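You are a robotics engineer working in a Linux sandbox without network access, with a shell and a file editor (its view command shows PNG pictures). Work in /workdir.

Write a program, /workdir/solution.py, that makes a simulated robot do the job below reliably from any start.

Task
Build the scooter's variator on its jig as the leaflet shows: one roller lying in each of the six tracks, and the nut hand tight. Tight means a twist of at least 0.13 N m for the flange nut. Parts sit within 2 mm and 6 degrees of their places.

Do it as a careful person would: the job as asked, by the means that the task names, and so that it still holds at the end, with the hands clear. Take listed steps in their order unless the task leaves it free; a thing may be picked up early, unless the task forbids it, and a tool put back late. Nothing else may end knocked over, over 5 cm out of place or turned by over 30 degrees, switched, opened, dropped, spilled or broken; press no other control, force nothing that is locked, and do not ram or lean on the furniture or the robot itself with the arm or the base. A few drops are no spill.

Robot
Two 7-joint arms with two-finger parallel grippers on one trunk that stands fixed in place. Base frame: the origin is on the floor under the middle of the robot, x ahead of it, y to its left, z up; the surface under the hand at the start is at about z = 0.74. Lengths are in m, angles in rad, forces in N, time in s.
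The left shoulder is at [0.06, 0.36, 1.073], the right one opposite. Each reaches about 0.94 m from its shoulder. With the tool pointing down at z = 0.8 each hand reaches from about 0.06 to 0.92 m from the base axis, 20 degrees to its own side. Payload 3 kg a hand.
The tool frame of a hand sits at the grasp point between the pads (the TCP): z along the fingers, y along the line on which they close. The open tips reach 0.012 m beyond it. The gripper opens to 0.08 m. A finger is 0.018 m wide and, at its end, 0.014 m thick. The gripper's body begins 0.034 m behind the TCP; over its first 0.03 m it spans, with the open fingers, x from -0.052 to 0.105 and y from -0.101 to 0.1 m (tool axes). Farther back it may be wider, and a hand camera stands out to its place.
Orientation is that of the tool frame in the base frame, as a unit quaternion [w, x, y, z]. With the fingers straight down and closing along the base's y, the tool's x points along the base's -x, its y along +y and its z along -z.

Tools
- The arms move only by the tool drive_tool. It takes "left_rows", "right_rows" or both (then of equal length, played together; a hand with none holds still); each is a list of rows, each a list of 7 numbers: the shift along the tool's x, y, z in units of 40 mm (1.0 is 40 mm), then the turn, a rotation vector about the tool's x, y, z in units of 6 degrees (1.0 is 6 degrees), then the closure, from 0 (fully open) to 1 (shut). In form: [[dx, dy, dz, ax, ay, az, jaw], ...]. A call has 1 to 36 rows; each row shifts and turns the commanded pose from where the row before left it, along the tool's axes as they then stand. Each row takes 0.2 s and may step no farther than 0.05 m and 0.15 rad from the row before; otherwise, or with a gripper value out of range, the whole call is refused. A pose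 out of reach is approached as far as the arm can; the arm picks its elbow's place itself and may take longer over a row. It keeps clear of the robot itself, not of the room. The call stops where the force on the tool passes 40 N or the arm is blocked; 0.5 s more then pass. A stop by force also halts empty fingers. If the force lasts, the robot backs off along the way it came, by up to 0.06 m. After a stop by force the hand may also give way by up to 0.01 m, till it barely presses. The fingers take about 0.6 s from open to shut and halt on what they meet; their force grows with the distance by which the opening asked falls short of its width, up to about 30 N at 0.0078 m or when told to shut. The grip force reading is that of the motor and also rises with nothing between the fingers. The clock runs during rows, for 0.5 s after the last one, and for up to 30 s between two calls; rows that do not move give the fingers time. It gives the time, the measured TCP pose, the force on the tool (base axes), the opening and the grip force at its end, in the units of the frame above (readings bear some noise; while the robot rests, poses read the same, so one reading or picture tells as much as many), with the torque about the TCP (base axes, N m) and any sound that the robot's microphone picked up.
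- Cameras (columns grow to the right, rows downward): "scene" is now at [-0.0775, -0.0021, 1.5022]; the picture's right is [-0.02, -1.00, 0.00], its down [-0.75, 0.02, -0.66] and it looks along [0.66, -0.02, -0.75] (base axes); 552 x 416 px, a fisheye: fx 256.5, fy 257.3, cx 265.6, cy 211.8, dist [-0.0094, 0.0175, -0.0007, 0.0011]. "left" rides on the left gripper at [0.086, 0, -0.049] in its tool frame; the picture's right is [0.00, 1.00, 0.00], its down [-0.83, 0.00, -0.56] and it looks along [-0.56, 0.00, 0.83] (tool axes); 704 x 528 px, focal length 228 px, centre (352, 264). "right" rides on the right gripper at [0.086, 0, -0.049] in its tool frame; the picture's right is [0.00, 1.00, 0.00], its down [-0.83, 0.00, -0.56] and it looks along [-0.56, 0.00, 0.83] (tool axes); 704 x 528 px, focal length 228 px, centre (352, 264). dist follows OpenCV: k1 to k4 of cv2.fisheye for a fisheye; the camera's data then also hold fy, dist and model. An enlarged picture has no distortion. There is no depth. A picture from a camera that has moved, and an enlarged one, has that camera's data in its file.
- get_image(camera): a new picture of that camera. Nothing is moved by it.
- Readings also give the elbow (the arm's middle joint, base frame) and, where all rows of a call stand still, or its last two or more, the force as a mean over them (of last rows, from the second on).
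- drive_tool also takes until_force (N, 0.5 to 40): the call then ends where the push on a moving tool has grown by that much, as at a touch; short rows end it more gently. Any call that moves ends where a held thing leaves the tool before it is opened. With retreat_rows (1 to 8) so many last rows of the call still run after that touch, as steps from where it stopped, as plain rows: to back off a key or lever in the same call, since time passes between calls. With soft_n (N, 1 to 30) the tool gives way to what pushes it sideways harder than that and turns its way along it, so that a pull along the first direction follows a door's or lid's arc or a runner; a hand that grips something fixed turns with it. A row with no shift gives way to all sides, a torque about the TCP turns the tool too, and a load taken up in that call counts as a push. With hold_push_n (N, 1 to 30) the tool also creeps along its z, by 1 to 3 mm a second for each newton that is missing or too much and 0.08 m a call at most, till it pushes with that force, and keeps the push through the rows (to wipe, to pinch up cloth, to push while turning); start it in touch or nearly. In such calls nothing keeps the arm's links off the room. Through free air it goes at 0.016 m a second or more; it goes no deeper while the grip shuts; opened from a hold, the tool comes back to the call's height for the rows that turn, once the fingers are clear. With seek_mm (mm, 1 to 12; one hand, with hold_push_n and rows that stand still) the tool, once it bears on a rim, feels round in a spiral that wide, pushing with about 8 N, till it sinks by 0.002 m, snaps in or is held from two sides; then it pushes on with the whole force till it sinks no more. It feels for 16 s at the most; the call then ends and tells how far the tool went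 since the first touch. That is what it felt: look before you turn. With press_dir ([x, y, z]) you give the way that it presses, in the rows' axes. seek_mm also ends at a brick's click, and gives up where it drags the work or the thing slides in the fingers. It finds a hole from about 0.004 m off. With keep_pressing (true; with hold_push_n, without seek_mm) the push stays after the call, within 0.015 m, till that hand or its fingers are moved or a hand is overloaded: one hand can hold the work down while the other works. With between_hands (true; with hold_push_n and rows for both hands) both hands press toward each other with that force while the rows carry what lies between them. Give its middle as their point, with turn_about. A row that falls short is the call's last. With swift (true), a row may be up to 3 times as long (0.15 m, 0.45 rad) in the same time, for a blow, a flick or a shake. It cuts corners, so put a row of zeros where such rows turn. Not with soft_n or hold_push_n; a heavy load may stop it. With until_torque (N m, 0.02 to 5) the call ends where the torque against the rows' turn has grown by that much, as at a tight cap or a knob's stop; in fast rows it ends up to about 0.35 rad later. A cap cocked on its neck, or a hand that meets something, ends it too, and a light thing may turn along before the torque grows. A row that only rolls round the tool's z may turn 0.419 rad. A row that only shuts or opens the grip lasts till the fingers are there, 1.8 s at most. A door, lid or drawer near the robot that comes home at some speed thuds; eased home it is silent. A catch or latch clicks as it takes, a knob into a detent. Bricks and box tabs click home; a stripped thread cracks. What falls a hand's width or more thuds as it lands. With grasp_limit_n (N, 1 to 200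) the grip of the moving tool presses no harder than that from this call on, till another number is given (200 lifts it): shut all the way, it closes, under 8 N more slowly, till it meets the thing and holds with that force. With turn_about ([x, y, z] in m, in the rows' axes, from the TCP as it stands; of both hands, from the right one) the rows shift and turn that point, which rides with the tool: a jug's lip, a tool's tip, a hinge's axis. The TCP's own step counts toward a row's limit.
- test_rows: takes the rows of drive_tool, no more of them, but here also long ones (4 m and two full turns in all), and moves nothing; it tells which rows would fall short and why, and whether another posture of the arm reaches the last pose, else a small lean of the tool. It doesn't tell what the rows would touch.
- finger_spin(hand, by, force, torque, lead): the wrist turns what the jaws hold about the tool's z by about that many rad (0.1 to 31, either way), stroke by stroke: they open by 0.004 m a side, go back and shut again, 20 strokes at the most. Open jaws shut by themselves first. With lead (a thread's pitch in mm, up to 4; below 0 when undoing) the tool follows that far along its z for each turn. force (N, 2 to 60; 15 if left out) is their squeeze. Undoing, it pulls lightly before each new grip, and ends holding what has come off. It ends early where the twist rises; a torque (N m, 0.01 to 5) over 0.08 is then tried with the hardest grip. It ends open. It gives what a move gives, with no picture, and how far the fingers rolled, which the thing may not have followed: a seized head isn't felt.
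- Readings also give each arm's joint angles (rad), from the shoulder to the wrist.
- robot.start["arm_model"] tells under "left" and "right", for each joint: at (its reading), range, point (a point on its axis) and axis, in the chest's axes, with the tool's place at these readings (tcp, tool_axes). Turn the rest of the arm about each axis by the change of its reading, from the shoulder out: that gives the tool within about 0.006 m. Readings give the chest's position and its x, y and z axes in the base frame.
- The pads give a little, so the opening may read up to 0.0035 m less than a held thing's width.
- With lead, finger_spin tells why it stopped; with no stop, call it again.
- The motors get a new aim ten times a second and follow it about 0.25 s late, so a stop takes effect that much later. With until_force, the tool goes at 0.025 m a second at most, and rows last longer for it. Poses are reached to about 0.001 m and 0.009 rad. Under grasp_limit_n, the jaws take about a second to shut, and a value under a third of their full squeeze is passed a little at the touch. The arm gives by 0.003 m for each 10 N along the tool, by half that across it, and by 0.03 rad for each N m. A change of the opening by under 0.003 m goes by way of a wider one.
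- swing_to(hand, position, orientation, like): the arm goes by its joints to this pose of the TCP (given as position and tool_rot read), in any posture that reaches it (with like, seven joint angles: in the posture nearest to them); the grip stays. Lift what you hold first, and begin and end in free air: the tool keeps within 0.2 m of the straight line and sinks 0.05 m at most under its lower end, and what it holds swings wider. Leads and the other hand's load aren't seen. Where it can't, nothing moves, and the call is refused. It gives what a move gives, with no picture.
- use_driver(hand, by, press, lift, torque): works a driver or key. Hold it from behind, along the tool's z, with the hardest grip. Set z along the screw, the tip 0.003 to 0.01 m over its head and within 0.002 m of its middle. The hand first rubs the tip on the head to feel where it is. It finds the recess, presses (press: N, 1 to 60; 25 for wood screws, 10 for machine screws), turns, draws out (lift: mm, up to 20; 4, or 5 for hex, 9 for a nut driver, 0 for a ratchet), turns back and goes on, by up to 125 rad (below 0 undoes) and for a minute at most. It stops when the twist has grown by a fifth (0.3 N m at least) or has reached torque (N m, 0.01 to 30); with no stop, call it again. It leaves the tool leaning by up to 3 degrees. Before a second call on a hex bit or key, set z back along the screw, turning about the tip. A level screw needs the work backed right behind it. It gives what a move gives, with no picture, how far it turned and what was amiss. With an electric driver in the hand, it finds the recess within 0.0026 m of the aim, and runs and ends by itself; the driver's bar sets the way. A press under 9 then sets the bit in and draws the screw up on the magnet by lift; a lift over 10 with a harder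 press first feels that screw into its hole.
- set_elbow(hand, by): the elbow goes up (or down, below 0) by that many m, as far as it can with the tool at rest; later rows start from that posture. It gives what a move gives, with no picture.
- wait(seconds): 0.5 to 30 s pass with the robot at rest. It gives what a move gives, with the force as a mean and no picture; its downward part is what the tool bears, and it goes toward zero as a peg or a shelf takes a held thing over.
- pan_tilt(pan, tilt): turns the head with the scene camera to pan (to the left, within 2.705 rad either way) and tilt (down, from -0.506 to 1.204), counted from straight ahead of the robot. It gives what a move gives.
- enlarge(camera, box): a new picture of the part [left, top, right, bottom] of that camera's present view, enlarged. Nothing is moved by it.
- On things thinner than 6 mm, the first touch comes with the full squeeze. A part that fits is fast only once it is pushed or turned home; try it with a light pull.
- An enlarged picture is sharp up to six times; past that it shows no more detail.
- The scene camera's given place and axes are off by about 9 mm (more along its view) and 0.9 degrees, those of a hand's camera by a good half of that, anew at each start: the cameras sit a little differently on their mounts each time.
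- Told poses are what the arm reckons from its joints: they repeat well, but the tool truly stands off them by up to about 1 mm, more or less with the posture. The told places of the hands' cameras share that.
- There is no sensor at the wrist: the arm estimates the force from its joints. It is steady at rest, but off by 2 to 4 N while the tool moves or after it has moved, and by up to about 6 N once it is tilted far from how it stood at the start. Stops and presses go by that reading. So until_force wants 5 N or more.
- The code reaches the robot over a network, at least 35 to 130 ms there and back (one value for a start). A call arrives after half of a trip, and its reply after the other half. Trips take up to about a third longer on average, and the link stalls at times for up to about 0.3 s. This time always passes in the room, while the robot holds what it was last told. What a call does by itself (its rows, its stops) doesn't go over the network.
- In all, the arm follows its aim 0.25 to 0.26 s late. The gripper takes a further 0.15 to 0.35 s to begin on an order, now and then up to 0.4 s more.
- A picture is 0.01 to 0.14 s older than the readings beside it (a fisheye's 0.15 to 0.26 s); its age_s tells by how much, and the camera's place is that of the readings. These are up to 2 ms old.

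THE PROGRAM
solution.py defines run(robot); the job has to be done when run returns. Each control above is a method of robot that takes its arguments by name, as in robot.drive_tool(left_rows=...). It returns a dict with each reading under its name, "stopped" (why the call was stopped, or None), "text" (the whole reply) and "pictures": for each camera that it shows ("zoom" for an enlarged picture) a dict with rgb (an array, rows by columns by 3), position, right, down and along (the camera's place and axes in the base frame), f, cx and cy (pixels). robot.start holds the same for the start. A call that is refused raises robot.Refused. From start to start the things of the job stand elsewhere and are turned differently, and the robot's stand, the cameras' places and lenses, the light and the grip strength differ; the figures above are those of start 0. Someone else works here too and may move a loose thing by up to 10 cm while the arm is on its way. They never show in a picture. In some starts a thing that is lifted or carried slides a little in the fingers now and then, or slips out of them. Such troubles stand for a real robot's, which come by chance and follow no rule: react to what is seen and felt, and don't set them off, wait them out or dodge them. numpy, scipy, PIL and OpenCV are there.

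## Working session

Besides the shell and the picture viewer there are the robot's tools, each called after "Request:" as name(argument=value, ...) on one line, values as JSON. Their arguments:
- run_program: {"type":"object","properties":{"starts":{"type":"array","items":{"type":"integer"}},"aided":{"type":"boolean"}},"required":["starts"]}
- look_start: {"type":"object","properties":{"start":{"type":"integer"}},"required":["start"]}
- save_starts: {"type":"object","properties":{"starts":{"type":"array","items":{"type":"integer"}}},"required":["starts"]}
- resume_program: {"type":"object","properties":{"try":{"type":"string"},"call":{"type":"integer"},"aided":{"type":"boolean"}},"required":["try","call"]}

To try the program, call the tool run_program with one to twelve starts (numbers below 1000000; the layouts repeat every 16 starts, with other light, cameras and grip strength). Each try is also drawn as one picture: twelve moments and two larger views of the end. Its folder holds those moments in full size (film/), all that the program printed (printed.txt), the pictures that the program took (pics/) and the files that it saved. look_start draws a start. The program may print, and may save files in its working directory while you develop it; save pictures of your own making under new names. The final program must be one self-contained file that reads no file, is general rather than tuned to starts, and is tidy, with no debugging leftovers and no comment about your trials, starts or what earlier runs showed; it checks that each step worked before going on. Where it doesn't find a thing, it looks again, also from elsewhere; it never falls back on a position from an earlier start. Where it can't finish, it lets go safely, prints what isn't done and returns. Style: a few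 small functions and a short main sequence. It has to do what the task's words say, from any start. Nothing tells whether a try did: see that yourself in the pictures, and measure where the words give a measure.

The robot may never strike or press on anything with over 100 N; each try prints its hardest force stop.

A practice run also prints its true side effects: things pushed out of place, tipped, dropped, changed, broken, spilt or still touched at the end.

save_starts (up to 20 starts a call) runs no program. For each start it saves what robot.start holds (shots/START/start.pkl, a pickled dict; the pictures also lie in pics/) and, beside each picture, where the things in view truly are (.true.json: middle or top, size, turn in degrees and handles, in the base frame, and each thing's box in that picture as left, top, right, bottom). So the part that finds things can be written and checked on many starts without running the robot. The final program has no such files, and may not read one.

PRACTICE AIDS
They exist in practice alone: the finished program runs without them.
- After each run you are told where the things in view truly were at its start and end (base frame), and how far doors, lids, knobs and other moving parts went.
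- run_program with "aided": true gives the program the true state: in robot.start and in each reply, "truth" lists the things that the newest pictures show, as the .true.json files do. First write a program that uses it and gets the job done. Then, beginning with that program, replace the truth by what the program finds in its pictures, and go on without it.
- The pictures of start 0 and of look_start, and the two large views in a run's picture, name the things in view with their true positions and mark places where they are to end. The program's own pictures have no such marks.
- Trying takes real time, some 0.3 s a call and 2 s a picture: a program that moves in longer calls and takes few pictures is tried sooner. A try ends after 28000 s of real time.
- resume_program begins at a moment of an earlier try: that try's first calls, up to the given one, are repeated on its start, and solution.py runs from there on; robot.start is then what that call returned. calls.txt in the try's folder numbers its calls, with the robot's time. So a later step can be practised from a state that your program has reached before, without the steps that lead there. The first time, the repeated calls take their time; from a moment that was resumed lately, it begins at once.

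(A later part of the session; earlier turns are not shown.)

View /tmp/m.png

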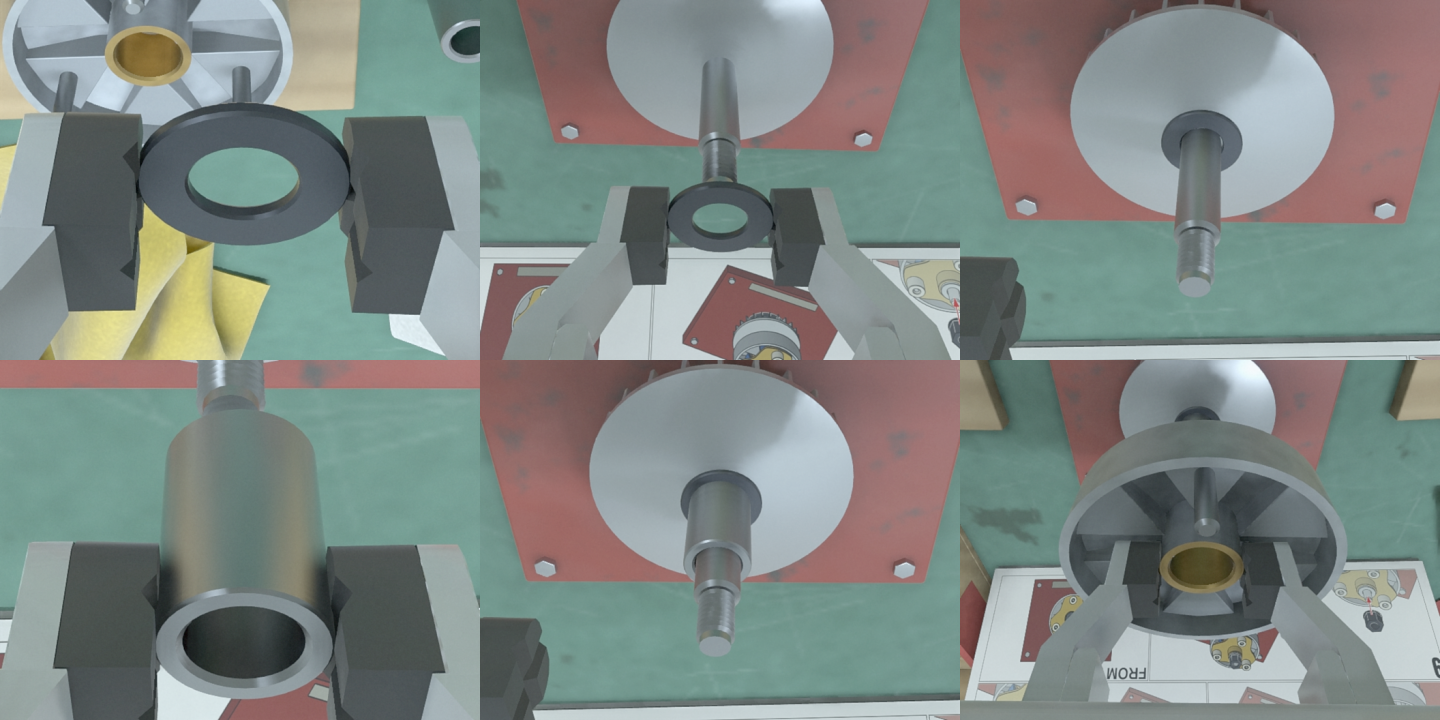

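```bash
cd /workdir && ls && ls src dev runs && cat src/1_base.py src/2_shapes.py
```

```text
__pycache__
dev
pics
runs
shots
solution.py
src
start0
dev:
X0.pkl
ba.py
devlog.py
dims.py
e1.py
exp_common.py
geo.py
lib0.py
mk.sh
mont.py
mount0.pkl
topview.py
util.py

runs:
002_start1
003_start0
004_start0
005_start0
006_start0

src:
1_base.py
2_shapes.py
3_vision.py
4_hand.py
"""Builds the scooter's variator on its jig, in the order of the leaflet.

Lengths are in mm and angles in degrees, except where the robot is spoken to.
A pose is a 4 x 4 matrix. A part's frame has its origin in the middle of the
face that is down when it is built in, and its z along its axis.
"""
import itertools

import cv2
import numpy as np
from scipy.optimize import least_squares
from scipy.spatial.transform import Rotation

X, Y, Z = np.eye(3)
inv, norm = np.linalg.inv, np.linalg.norm


# ------------------------------------------------------------------ geometry

def turn(vector):
    """The pose that turns about a vector by its length in degrees."""
    T = np.eye(4)
    T[:3, :3] = cv2.Rodrigues(np.radians(np.asarray(vector, float)))[0]
    return T


def shift(vector):
    T = np.eye(4)
    T[:3, 3] = vector
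    return T


def placed(T, point):
    """T's orientation at another point."""
    return shift(point - T[:3, 3]) @ T


def apply(T, points):
    return np.asarray(points) @ T[:3, :3].T + T[:3, 3]


def unit(v):
    return v / np.maximum(norm(v, axis=-1, keepdims=True), 1e-12)


def polar(radius, angle, z=0.0):
    a = np.radians(angle)
    return np.stack(np.broadcast_arrays(radius * np.cos(a), radius * np.sin(a), z), -1)


def bearing(v):
    return np.degrees(np.arctan2(v[1], v[0]))


def wrap(angle, period=360.0):
    return (angle + period / 2) % period - period / 2


def angle_between(a, b):
    return np.degrees(np.arctan2(norm(np.cross(a, b)), np.dot(a, b)))


def swing(a, b):
    """The shortest turn that takes direction a to direction b."""
    return turn(unit(np.cross(a, b)) * angle_between(a, b))


def turn_vector(T):
    return np.degrees(Rotation.from_matrix(T[:3, :3]).as_rotvec())


# --------------------------------------------------------------- part shapes

def circle(radius, z, centre=(0, 0, 0), corners=48):
    return polar(radius, np.linspace(0, 360, corners + 1), z) + centre


def rectangle(x0, x1, y, z):
    return np.array([(x0, -y, z), (x1, -y, z), (x1, y, z), (x0, y, z), (x0, -y, z)])


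def strokes(lines, spacing):
    """Evenly spaced points on polylines, and the lines' directions there."""
    points, directions = [np.zeros((0, 3))], [np.zeros((0, 3))]
    for line in lines:
        steps = np.diff(np.asarray(line, float), axis=0)
        ends = np.cumsum(norm(steps, axis=1))
        count = max(1, round(ends[-1] / spacing))
        at = (np.arange(count) + 0.5) * ends[-1] / count
        k = np.searchsorted(ends, at)
        points.append(np.asarray(line)[k + 1] - unit(steps[k]) * (ends[k] - at)[:, None])
        directions.append(unit(steps[k]))
    return np.vstack(points), np.vstack(directions)


class Shape:
    """A turned body, given by its section (radius, height), and further edges on it.

    rings: the section's corners that show as edges (all if left out);
    posts: upright cylinders (centre, radius, foot, top); period: its symmetry
    about the axis (0 if round); grain: the size of its features that a search needs.
    """

    def __init__(self, name, section, rings=None, lines=(), posts=(), period=0, grain=0.6):
        self.name, self.period, self.grain = name, period, grain
        rings = section if rings is None else rings
        lines = [circle(r, z) for r, z in rings if r > 0] + list(lines)
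        self.points, self.directions = strokes(lines, 2.5 * grain)
        self.posts = list(posts) + [(np.zeros(3), r, z0, z1)
                                    for (r, z0), (r1, z1) in zip(rings, rings[1:])
                                    if r == r1 and z1 > z0 + 3]
        self.radius, self.height = np.max(section, axis=0)
        self.middle = Z * self.height / 2
        solid = np.zeros((round(self.height * 10) + 3, round(self.radius * 10) + 3), np.uint8)
        cv2.fillPoly(solid, [np.round(np.array(section) * 10).astype(np.int32) + (0, 1)], 1)
        self.solid = cv2.erode(solid, np.ones((3, 3))) > 0

    def contains(self, points):
        rows, columns = self.solid.shape
        r = np.minimum(np.hypot(points[..., 0], points[..., 1]) * 10 + 0.5, columns - 1)
        z = np.clip(points[..., 2] * 10 + 1.5, 0, rows - 1)
        return self.solid[z.astype(int), r.astype(int)]

    def edges(self, eye):
        """The edge points, and their directions, that show from a point in its frame."""
        points, directions = [self.points], [self.directions]
        for centre, radius, foot, top in self.posts:
            away = np.hypot(*(eye - centre)[:2])
            if away > 1.5 * radius:
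                sides = bearing(eye - centre) + np.degrees(np.arccos(radius / away)) * np.array([-1, 1])
                heights = np.arange(foot + self.grain, top, 2 * self.grain)
                points.append(centre + polar(radius, sides[:, None], heights).reshape(-1, 3))
                directions.append(np.tile(Z, (len(points[-1]), 1)))
        points, directions = np.vstack(points), np.vstack(directions)
        sight = points[:, None] + unit(eye - points)[:, None] * np.geomspace(0.3, 40, 14)[:, None]
        shows = ~self.contains(sight).any(axis=1)
        return points[shows], directions[shows]


def washer_section(inner, outer, height, bevel_in, bevel_out):
    return [(inner + bevel_in, 0), (outer - bevel_out, 0), (outer, bevel_out),
            (outer, height - bevel_out), (outer - bevel_out, height), (inner + bevel_in, height),
            (inner, height - bevel_in), (inner, bevel_in)]


def plate_outline():
    angles = np.arange(0, 361, 4)
    radii = np.interp(np.abs(wrap(angles, 120)), [0, 22, 28, 36, 44, 52, 60],
                      [42.5, 42.5, 41, 36.7, 33, 30.5, 29.6])
    return polar(radii, angles, 2)


PINS = polar(33, np.array([0, 120, 240]))
TRACKS = np.arange(30, 360, 60)

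SHIM = Shape("shim", washer_section(7, 13.5, 2, 0.35, 0.4))
WASHER = Shape("washer", washer_section(5.45, 11, 2.5, 0.4, 0.4))
SLEEVE = Shape("sleeve", washer_section(6.75, 10, 28, 0.75, 0.4))
ROLLER = Shape("roller", washer_section(2.9, 8, 13, 0, 0.75)[:-2], lines=[circle(5.7, 0), circle(5.7, 13)])
BUSH = Shape("bush", [(3.25, 0), (4.8, 0), (4.8, 5.2), (7.85, 5.2), (7.85, 14.6), (7.45, 15),
                      (3.8, 15), (3.25, 14.45)])
NUT = Shape("nut", [(5.3, 0), (11.5, 0), (11.5, 1.6), (9.5, 1.6), (9.5, 14), (5.3, 14)],
            rings=[(5.3, 0), (11.5, 0), (11.5, 1.3), (5.3, 14)], period=60,
            lines=[circle(11, 14, corners=6)] + [polar(11, a, np.array([2, 14])) for a in range(0, 360, 60)])
PLATE = Shape("plate", [(6.85, 0), (29, 0), (29, 2), (12.85, 2), (12.85, 12.3), (7.6, 12.7), (6.85, 11.8)],
              rings=[(12.85, 2), (12.85, 12.3), (7.6, 12.7), (6.85, 11.8)], period=120, grain=1,
              lines=[plate_outline()] + [circle(5.3, 2, pin) for pin in PINS])
SHEAVE = Shape("sheave", [(10.3, 0), (14, 0), (45, 7.4), (45, 26), (42, 26), (42, 17.8), (13.5, 17.8),
                          (13.5, 25.5), (10.3, 25.5)],
               rings=[(45, 7.4), (45, 26), (41.9, 26), (13.5, 25.5), (10.9, 25.5)], period=120, grain=1,
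               lines=[circle(2, 38.6, pin) for pin in PINS]
               + [apply(turn(Z * a), [(15, y, 17.8), (40, y, 17.8)]) for a in TRACKS for y in (-7.15, 7.15)],
               posts=[(pin, 2.9, 24, 38) for pin in PINS])
JIG = Shape("jig", [(0, 36), (45, 36), (45, 39), (6.4, 48.5), (6.4, 88.5), (5, 90), (5, 102.5),
                    (4, 102.5), (4, 104.5), (0, 104.5)],
            rings=[(45, 39), (4, 104.5)], period=360, grain=1.2,
            lines=[rectangle(-70.6, -57.3, 50.1, 14.2), circle(4, 104.5), circle(4, 104.5)]
            + [circle(4.5, 16.2, (x, y, 0)) for x in (-63, 63) for y in (-78.1, 78.1)],
            posts=[(np.zeros(3), 6.4, 50, 88)])
```

```bash
cd /workdir && cat src/3_vision.py src/4_hand.py
```

```text
# -------------------------------------------------------------------- vision

class View:
    """A picture of a hand camera, with the poses of the camera and the tool."""

    def __init__(self, picture, tool, mount, gap):
        self.rgb, self.focal = picture["rgb"], picture["f"]
        self.centre = np.array([picture["cx"], picture["cy"]]) - 0.5
        self.tool, self.camera, self.gap = tool, tool @ mount, gap
        self.eye = self.camera[:3, 3]
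        self.levels = {}

    def pixels(self, points):
        q = (points - self.eye) @ self.camera[:3, :3]
        return q[..., :2] / np.maximum(q[..., 2:], 1) * self.focal + self.centre

    def on_level(self, pixel, z):
        """The point at height z that shows at a pixel."""
        ray = self.camera[:3, :3] @ np.append((pixel - self.centre) / self.focal, 1)
        return self.eye + ray * (z - self.eye[2]) / ray[2]

    def scale(self, point):
        """Pixels to the mm at a point."""
        return self.focal / ((point - self.eye) @ self.camera[:3, 2])

    def shows(self, points):
        """Which points are in the picture and not behind the hand."""
        uv = self.pixels(points)
        shown = ((uv > 2) & (uv < np.array(self.rgb.shape[1::-1]) - 3)).all(axis=-1)
        here, eye = apply(inv(self.tool), points), apply(inv(self.tool), self.eye)
        for x in (-9.5, 0, 9.5):
            part = (x - here[..., 0]) / (eye[0] - here[..., 0])
            y, z = np.moveaxis(here + (eye - here) * part[..., None], -1, 0)[1:]
            y = np.abs(y) - self.gap / 2 - np.clip(-7 - z, 0, 17) * 0.6
            shown &= ~((part > 0) & (part < 1) & ((z < -32) | ((z < 12.5) & (y > -0.3) & (y < 15.5))))
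        return shown

    def colours(self, points):
        uv = self.pixels(points).astype(np.float32).reshape(-1, points.shape[-2], 2)
        found = cv2.remap(self.rgb, uv, None, cv2.INTER_LINEAR, borderMode=cv2.BORDER_REPLICATE)
        return found.reshape(points.shape).astype(np.float32)

    def level(self, shrink):
        """The picture's slopes at 1 / shrink of its size, their noise, and a map of its
        edges as complex numbers: strength up to 1, and twice the normal's angle."""
        if shrink not in self.levels:
            image = cv2.GaussianBlur(np.sqrt(self.rgb.astype(np.float32) + 4), (0, 0), 0.45 * shrink + 0.5)
            image = cv2.warpAffine(image, np.eye(2, 3) / shrink, (round(image.shape[1] / shrink),
                                                                 round(image.shape[0] / shrink)),
                                   borderMode=cv2.BORDER_REPLICATE)
            gx, gy = (cv2.Scharr(image, -1, *order) / 32 for order in ((1, 0), (0, 1)))
            double = ((gx + 1j * gy) ** 2).sum(axis=2)
            size = np.sqrt(np.abs(double)).astype(np.float32) + 1e-6
            noise = 2.5 * np.median(size) + 0.02
            crest = (size / cv2.dilate(size, np.ones((3, 3)))) ** 2
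            edges = double / (size ** 2 + (1.5 * noise) ** 2) * crest
            self.levels[shrink] = gx, gy, noise, edges.astype(np.complex64)
        return self.levels[shrink]

    def outline(self, shape, T):
        """The visible edge points of a posed shape, their pixels and their normals there."""
        points, directions = shape.edges(apply(inv(T), self.eye))
        world = apply(T, points)
        shown = self.shows(world)
        uv = self.pixels(world[shown])
        along = unit(self.pixels(apply(T, points[shown] + 0.1 * directions[shown])) - uv)
        return points[shown], uv, along[:, ::-1] * (1, -1)

    def crossings(self, uv, normals, shrink, span):
        """Offsets and strengths of the edges that cross the normals near the pixels."""
        gx, gy, noise, _ = self.level(shrink)
        steps = np.arange(-span - 1, span + 2)
        at = (uv[:, None] / shrink + normals[:, None] * steps[:, None]).astype(np.float32)
        gx, gy = (cv2.remap(g, at, None, cv2.INTER_LINEAR) for g in (gx, gy))
        nx, ny = normals.T[:, :, None, None]
        across, aside = norm(gx * nx + gy * ny, axis=2), norm(gx * ny - gy * nx, axis=2)[:, 1:-1]
        before, here, after = across[:, :-2], across[:, 1:-1], across[:, 2:]
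        peak = (here > before) & (here >= after)
        offsets = steps[1:-1] + peak * (after - before) / (4 * here - 2 * before - 2 * after + 1e-9 + ~peak)
        size = np.maximum(here - 1.5 * aside, 0) ** 2
        return offsets * shrink, peak * size / (size + noise ** 2)


def grain_in(view, shape, T):
    """How far the picture may be shrunk for a search of this shape."""
    return max(1.0, round(2 * view.scale(T[:3, 3]) * shape.grain) / 2)


def search(view, shape, guesses, reach):
    """Slides each guessed pose over the picture by up to reach; gives (score, pose), best first."""
    shrink = grain_in(view, shape, guesses[0])
    span = int(reach * view.scale(guesses[0][:3, 3]) / shrink) + 1
    edges = np.pad(view.level(shrink)[3], span + 1)
    slides = np.mgrid[-span:span + 1, -span:span + 1].reshape(2, -1)
    found = []
    for T in guesses:
        _, uv, normals = view.outline(shape, T)
        if len(uv) < 12:
            continue
        u, v = np.round(uv / shrink).astype(int).T + span + 1
        met = edges.take((v * edges.shape[1] + u)[:, None] + slides[1] * edges.shape[1] + slides[0])
        scores = ((normals @ (1, -1j)).astype(np.complex64) ** 2 @ met).real / len(uv)
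        middle = apply(T, shape.middle)
        moved = view.on_level(view.pixels(middle) + slides[:, scores.argmax()] * shrink, middle[2])
        found.append((scores.max(), shift(moved - middle) @ T))
    return sorted(found, key=lambda item: -item[0])


def refine(view, shape, T, slack, axes=np.eye(4)):
    """Fits a shape's edges to the picture's; gives (share of edges met, pose).

    slack: how far it is likely to shift along and turn about the given axes."""
    middle = placed(axes, apply(T, shape.middle))
    start = inv(middle) @ T
    slack = np.maximum(np.array(slack, float), 1e-4)
    x, coarse = np.zeros(6), grain_in(view, shape, T)

    def posed(change):
        return middle @ shift(change[:3]) @ turn(change[3:]) @ start

    for shrink in (coarse, max(1.0, round(coarse) / 2), max(1.0, round(coarse / 2) / 2)):
        points, uv, normals = view.outline(shape, posed(x))
        if len(uv) < 12:
            return 0.0, T
        slopes = np.stack([((view.pixels(apply(posed(x + 0.01 * e), points)) - uv) * normals).sum(1) * 100
                           for e in np.eye(6)], axis=1)
        offsets, strengths = view.crossings(uv, normals, shrink, 6)
        step = np.zeros(6)
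        for width in np.geomspace(2.2, 0.7, 8) * shrink:
            votes = strengths * np.exp(-0.5 * ((offsets - (slopes @ step)[:, None]) / width) ** 2)
            total = votes.sum(axis=1) + 1e-9
            weighted = slopes.T * total / (total + 0.3) / (3 * width) ** 2
            step = np.linalg.solve(weighted @ slopes + np.diag(slack ** -2),
                                   weighted @ ((votes * offsets).sum(axis=1) / total) - x / slack ** 2)
        x = x + step
    misses = (offsets - (slopes @ step)[:, None]) / shrink
    return (strengths * np.exp(-0.5 * misses ** 2)).max(axis=1).mean(), posed(x)


def locate(view, shape, guesses, reach, slack, keep=3):
    """The best fit (score, pose) of a shape near some guessed poses."""
    fits = [refine(view, shape, T, slack) for _, T in search(view, shape, guesses, reach)[:keep]]
    return max(fits, key=lambda fit: fit[0], default=(0.0, guesses[0]))


LENS = np.array([[0, -0.8271, -0.5621, 86], [1, 0, 0, 0], [0, -0.5621, 0.8271, -49], [0, 0, 0, 1]])


def fit_mount(views, seen, jig):
    """The camera's pose on the hand, and the jig's, under which all views of the jig agree.

    seen: the jig's pose as fitted in each view. Also gives each view's error."""
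    marks = np.vstack([rectangle(-63, 63, 78, 16)[:4], circle(45, 38.7, corners=4)[:4], [Z * 105] * 2])
    local = [apply(inv(view.camera) @ T, marks) for view, T in zip(views, seen)]

    def unpack(x):
        return LENS @ shift(x[:3]) @ turn(x[3:6]), jig @ shift(x[6:9]) @ turn(Z * x[9])

    def errors(x):
        mount, T = unpack(x)
        misses = []
        for view, true in zip(views, local):
            q = apply(inv(view.tool @ mount) @ T, marks)
            misses.append((q[:, :2] / q[:, 2:] - true[:, :2] / true[:, 2:]) * true[:, 2:])
        return np.ravel(misses)

    x = least_squares(errors, np.zeros(10), loss="soft_l1", f_scale=0.3).x
    return *unpack(x), np.sqrt((errors(x).reshape(len(views), -1) ** 2).mean(axis=1))


# --------------------------------------------------------------------- hands

DOWN = turn(Y * 180)


def attitude(yaw, tip=0.0, roll=0.0):
    """The tool pointing down, turned by yaw and tipped about its closing line (camera up)."""
    return turn(Z * yaw) @ turn(Y * tip) @ turn(X * roll) @ DOWN


class Hand:
    """One arm with its gripper and camera."""

    def __init__(self, robot, side):
        self.robot, self.side = robot, side
        self.sign = 1 if side == "left" else -1
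        self.shoulder = np.array([60, 360 * self.sign, 1073])
        self.reading, self.mount, self.jaw = robot.start, LENS, 0.0

    def read(self, name):
        return self.reading[f"{self.side}_{name}"]

    @property
    def pose(self):
        T = shift(np.array(self.read("position")) * 1000)
        T[:3, :3] = Rotation.from_quat(np.roll(self.read("tool_rot"), -1)).as_matrix()
        return T

    @property
    def gap(self):
        return self.read("width") * 1000

    def posture(self, T):
        """Shoulder to wrist distance, and the three wrist angles, with the elbow up."""
        z = T[:3, 2]
        flange = T[:3, 3] - 207 * z - self.shoulder
        out = unit(flange - z * (flange @ z))
        for _ in range(3):
            wrist = flange - 88 * out
            length = norm(wrist)
            bend = np.arccos(np.clip((length ** 2 + 392.8 ** 2 - 326.6 ** 2) / (2 * 392.8 * length), -1, 1)) + 0.21
            hinge = unit(np.cross(Z, wrist))
            forearm = (wrist * np.cos(bend) + np.cross(hinge, wrist) * np.sin(bend)) / length
            out = unit(forearm - z * (forearm @ z))
        roll = np.degrees(np.arctan2(T[:3, 1] @ out, -T[:3, 0] @ out)) * -self.sign
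        return (length, angle_between(hinge, np.cross(out, z)), angle_between(forearm, z),
                wrap(roll + 45) - 45)

    def split(self, T):
        """An orientation as a lean from straight down and a yaw within the wrist's range."""
        lean = swing(-Z, T[:3, 2])
        yaw = bearing(-(inv(lean) @ T)[:3, 0])
        nominal = bearing(T[:3, 3] - self.shoulder) + self.sign * self.posture(T)[3]
        return turn_vector(lean), nominal + wrap(yaw - nominal)

    def path(self, start, end, step):
        """Poses from start to end, eased at both ends, that keep the wrist in its range."""
        (lean, yaw), (lean_end, yaw_end) = self.split(start), self.split(end)
        way = end[:3, 3] - start[:3, 3]
        count = int(1.4 * max(norm(way) / step, np.hypot(norm(lean_end - lean), yaw_end - yaw) / 8)) + 1
        parts = np.arange(1, count + 1) / count
        return [shift(start[:3, 3] + way * s) @ turn(lean + (lean_end - lean) * s)
                @ attitude(yaw + (yaw_end - yaw) * s)
                for s in 0.3 * parts + 0.7 * parts ** 2 * (3 - 2 * parts)]

    def play(self, poses, **options):
        """Drives through the poses; gives the reason for a stop, if any."""
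        steps = [inv(a) @ b for a, b in zip([self.pose] + poses, poses)]
        rows = [[*(T[:3, 3] / 40).tolist(), *(turn_vector(T) / 6).tolist(), self.jaw] for T in steps]
        for k in range(0, len(rows), 36):
            self.reading = self.robot.drive_tool(**{f"{self.side}_rows": rows[k:k + 36]}, **options)
            if self.reading["stopped"]:
                return self.reading["stopped"]
        return None

    def move(self, *goals, step=45.0, **options):
        ends = (self.pose,) + goals
        return self.play([T for a, b in zip(ends, goals) for T in self.path(a, b, step)], **options)

    def set_gap(self, gap, **options):
        self.jaw = float(np.clip(1 - gap / 80, 0, 1))
        self.play([self.pose], **options)

    def rest(self):
        self.reading = self.robot.wait(seconds=0.5)

    def look(self, point, radius):
        """An enlarged view of what lies within a radius of a point."""
        q = apply(inv(self.pose @ self.mount), point)
        half = np.array([352, 264]) * np.clip(radius / q[2] * 228 / 264, 1 / 6, 1)
        middle = np.clip(q[:2] / q[2] * 228 + (352, 264), half, (704, 528) - half)
        box = [*(middle - half).tolist(), *(middle + half).tolist()]
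        picture = self.robot.enlarge(camera=self.side, box=box)["pictures"]["zoom"]
        lens = np.eye(4)
        lens[:3, :3] = Rotation.from_matrix(np.stack([picture[k] for k in ("right", "down", "along")], 1)).as_matrix()
        return View(picture, placed(lens @ inv(LENS), self.pose[:3, 3]), self.mount, self.gap)
```

```bash
cd /workdir && cat dev/mk.sh dev/devlog.py dev/exp_common.py dev/e1.py dev/util.py dev/topview.py
```

```text
#!/bin/bash
cd /workdir; cat src/[1-8]_*.py dev/devlog.py dev/exp_common.py "$@" > solution.py; python3 -m py_compile solution.py; date

# ---- dev logging
import pickle, time
_LOG=[]
_look=Hand.look
def _logged(self,point,radius):
    v=_look(self,point,radius)
    _LOG.append(dict(rgb=cv2.imencode('.png',v.rgb)[1],f=v.focal,cx=v.centre[0]+.5,cy=v.centre[1]+.5,tool=v.tool,mount=self.mount,gap=v.gap,side=self.side,point=np.array(point),time=self.reading['time']))
    v.index=len(_LOG)-1
    return v
Hand.look=_logged
np.set_printoptions(precision=2,suppress=True,linewidth=170)
def _dump(): pickle.dump(_LOG,open('views.pkl','wb'))

MOUNT0={'left': [[0.004904074893098884, -0.8289456988130097, -0.5593530177525224, 90.86425066397638], [0.99996085997426, 0.00818406306497398, -0.0033614924195781762, -4.367337371599238], [0.007364275055672008, -0.5593146396504317, 0.8289533891152217, -58.34042061746712], [0.0, 0.0, 0.0, 1.0]], 'right': [[0.00014361903426370556, -0.8298285888388673, -0.5580638964484864, 87.26173438662191], [0.9999978929202379, -0.0010236074708729155, 0.001779433288994385, -2.91711388903306], [-0.0020478629887682354, -0.5580629761238347, 0.8298266933143253, -56.021983173944534], [0.0, 0.0, 0.0, 1.0]]}
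def hands(robot):
    L,R=Hand(robot,'left'),Hand(robot,'right')
    L.mount,R.mount=np.array(MOUNT0['left']),np.array(MOUNT0['right'])
    return L,R
def st(h,tag,goal=None):
    e='' if goal is None else 'err %s %s'%(h.pose[:3,3]-goal[:3,3],turn_vector(h.pose@inv(goal)))
    extra=[l for l in h.reading['text'].split('\n') if not l.startswith(('time','left','right','chest','head'))]
    print(tag,'t',h.reading['time'],h.pose[:3,3],e,'gap %.1f'%h.gap,'grip',h.read('gripper_force'),'F',h.read('wrist_force'),'M',h.read('wrist_torque'),extra or '')
def upright(p,per,step=8): return [shift(p)@turn(Z*a) for a in np.arange(0,max(per,1),step)]
def run(robot):
    try: body(robot)
    finally: _dump()
def body(robot):
    L,R=hands(robot)
    G=shift((560,60,850))@attitude(0)
    L.move(G); st(L,'arrive',G); L.rest(); st(L,'rest',G)
    for i in range(3): L.move(G); st(L,'again',G)
    for i in range(3):
        L.reading=robot.drive_tool(left_rows=[[0.3/40,0,0,0,0,0,0]]); st(L,'x-0.3')
    for i in range(2):
        L.reading=robot.drive_tool(left_rows=[[0,0,0,0,0,0,0]]); st(L,'zero')
    for i in range(3):
        L.reading=robot.drive_tool(left_rows=[[0,-0.3/40,0,0,0,0,0]]*1+[[0]*7]*3); st(L,'y-0.3')
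    L.set_gap(20); st(L,'gap20')
    for tip in (0,30):
        L.move(shift((560,60,765))@attitude(0,tip)); st(L,'above')
        L.move(shift((560,60,745))@attitude(0,tip),step=1,until_force=5); st(L,'touch%d'%tip); L.rest(); st(L,'rest')
        L.move(shift((560,60,790))@attitude(0,tip))
    J=shift((714.45,-9.5,739.2))
    for shape,p,h,w,seat,rel in [(SHIM,(554,353,762),1,27,48.5,75),(SLEEVE,(658,434,740),23,20,50.5,56),(SHEAVE,(656,330,752),23,27,50.5,52)]:
        L.set_gap(60)
        L.move(shift(L.pose[:3,3]*[1,1,0]+[0,0,880])@attitude(0),shift(np.array(p)+[50,0,100])@attitude(0)); L.rest()
        v=L.look(np.array(p)+shape.middle,shape.radius*1.3+10)
        sc,T=locate(v,shape,upright(p,shape.period),8,(5,5,1,.3,.3,10)); print(shape.name,v.index,sc,T[:3,3],bearing(T[:3,0]))
        yaw=0 if shape is not SHEAVE else wrap(bearing(T[:3,0]),60)
        G=shift(T[:3,3]+Z*(h+(6 if shape is SHIM else 8)))@attitude(yaw)
        L.jaw=1-(w+6)/80
        L.move(shift(Z*30)@G); L.move(G,step=10); L.move(G); st(L,'at',G)
        held=inv(L.pose)@T
        L.set_gap(0); st(L,'shut',G)
        L.move(shift(Z*20)@G,step=8); L.move(shift(Z*(900-G[2,3]))@G); L.rest(); st(L,'lifted')
        for rep in range(2):
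            v=L.look(apply(L.pose@held,shape.middle),shape.radius*1.3+5)
            sc,T=locate(v,shape,[v.tool@held],4,(2,2,2,3,3,3)); H=inv(v.tool)@T
            print(' held',v.index,round(sc,2),held[:3,3],H[:3,3],turn_vector(H@inv(held)))
            if rep==0:
                goal=J@shift(Z*112)@turn(Z*(wrap(bearing((L.pose@held)[:3,0])-180,120)*0+ (bearing((L.pose@held)[:3,0])-wrap(bearing((L.pose@held)[:3,0])-180,120) if shape is SHEAVE else 0)))
                L.move(goal@inv(H),step=30); L.rest()
        G=goal@inv(H); L.move(G); st(L,'hover',G); L.move(G); st(L,'hover',G)
        v=L.look(J[:3,3]+Z*100,50)
        G=shift(Z*(rel-112))@G
        L.move(G,step=3,until_force=8); st(L,'down',G)
        L.set_gap(w+5); st(L,'open',G)
        L.move(shift(Z*70)@G,step=15); L.set_gap(80)
        L.move(shift((680,0,880))@attitude(0)); L.rest()
        v=L.look(J[:3,3]+Z*65,55)
        sc,T=locate(v,shape,upright(J[:3,3]+Z*seat,shape.period),4,(.3,.3,3,.3,.3,10)); print(' seated',v.index,sc,T[:3,3]-J[:3,3],bearing(T[:3,0]))
import glob, pickle, time, sys
SRC=''.join(open(f).read() for f in sorted(glob.glob('/workdir/src/[1-8]_*.py')))
exec(compile(SRC,'src','exec'))
np.set_printoptions(precision=2,suppress=True,linewidth=170)
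def toolpose(pic,r,h,mode='b'):
    C=np.eye(4); C[:3,:3]=Rotation.from_matrix(np.array([pic['right'],pic['down'],pic['along']]).T).as_matrix(); C[:3,3]=np.array(pic['position'])*1000
    T=C@inv(LENS)
    return T if mode=='a' else placed(T,np.array(r[h+'_position'])*1000)
def draw(view,items,gamma=0.7):
    im=np.ascontiguousarray((255*(view.rgb/view.rgb.max())**gamma).astype('u1')[...,::-1])
    for shape,T in items:
        for u,v in view.outline(shape,T)[1]:
            cv2.circle(im,(int(u*16),int(v*16)),14,(0,0,255),-1,cv2.LINE_AA,4)
    return im
def mont(ims,cols,w=704,out='/tmp/m.png'):
    ims=[cv2.resize(i,(w,w*3//4),interpolation=cv2.INTER_AREA) for i in ims]
    while len(ims)%cols: ims.append(np.zeros_like(ims[0]))
    cv2.imwrite(out,np.vstack([np.hstack(ims[i:i+cols]) for i in range(0,len(ims),cols)]))
def load(run):
    out=[]
    for d in pickle.load(open(glob.glob(f'/workdir/runs/{run}*/views.pkl')[0],'rb')):
        d['rgb']=cv2.imdecode(d['rgb'],1); v=View(d,d['tool'],d['mount'],d['gap']); v.info=d; out.append(v)
    return out
import pickle, numpy as np, cv2, json, sys
def proj(pic,P):
    d=P-pic['position']; x,y,z=d@pic['right'],d@pic['down'],d@pic['along']
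    if pic.get('model')=='fisheye':
        r=np.hypot(x,y); th=np.arctan2(r,z); k=pic['dist']
        td=th*(1+k[0]*th**2+k[1]*th**4+k[2]*th**6+k[3]*th**8)
        return pic['cx']+pic['f']*td*x/r, pic['cy']+pic['fy']*td*y/r
    return pic['cx']+pic['f']*x/z, pic['cy']+pic['f']*y/z
xs=np.arange(1.1,0.4,-0.002); ys=np.arange(0.65,-0.7,-0.002)
X,Y=np.meshgrid(xs,ys,indexing='ij'); P=np.stack([X,Y,np.full_like(X,0.75)],-1)
ims=[]
for s in range(16):
    st=pickle.load(open(f'shots/{s}/start.pkl','rb'))
    out=[]
    for c in ['left','right']:
        pic=st['pictures'][c]; u,v=proj(pic,P)
        out.append(cv2.remap(pic['rgb'],u.astype('f4'),v.astype('f4'),cv2.INTER_CUBIC))
    im=np.where((Y>(st['left_position'][1]+st['right_position'][1])/2)[...,None],out[0],out[1])
    pic=st['pictures']['scene']; u,v=proj(pic,P); sc=cv2.remap(pic['rgb'],u.astype('f4'),v.astype('f4'),cv2.INTER_CUBIC)
    f=sc.astype(float); red=(f[...,0]>1.35*f[...,1])&(f[...,0]>1.3*f[...,2])&(X<0.92)&(abs(Y)<0.3)
    n,lab,stats,cen=cv2.connectedComponentsWithStats(cv2.morphologyEx(red.astype('u1'),cv2.MORPH_CLOSE,np.ones((5,5))))
    k=1+np.argmax(stats[1:,4]); x0,y0,w,h,_=stats[k]
    jx,jy=1.1-(y0+h/2)*0.002,0.65-(x0+w/2)*0.002
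    print(s,'jig~',round(jx,3),round(jy,3),w*2,h*2,'dL',round(np.hypot(jx-.06,jy-.36),3),'dR',round(np.hypot(jx-.06,jy+.36),3),st['left_position'],st['right_position'],st['head pan, tilt'],st['pictures']['left']['f'],st['pictures']['right']['f'])
    im=np.ascontiguousarray(im[...,::-1]); cv2.putText(im,str(s),(5,20),0,0.7,(0,255,255),2)
    ims.append(im)
for k in range(2):
    cv2.imwrite(f'/tmp/top{k}.png',np.vstack([np.hstack(ims[8*k+i:8*k+i+2]) for i in range(0,8,2)]))
```

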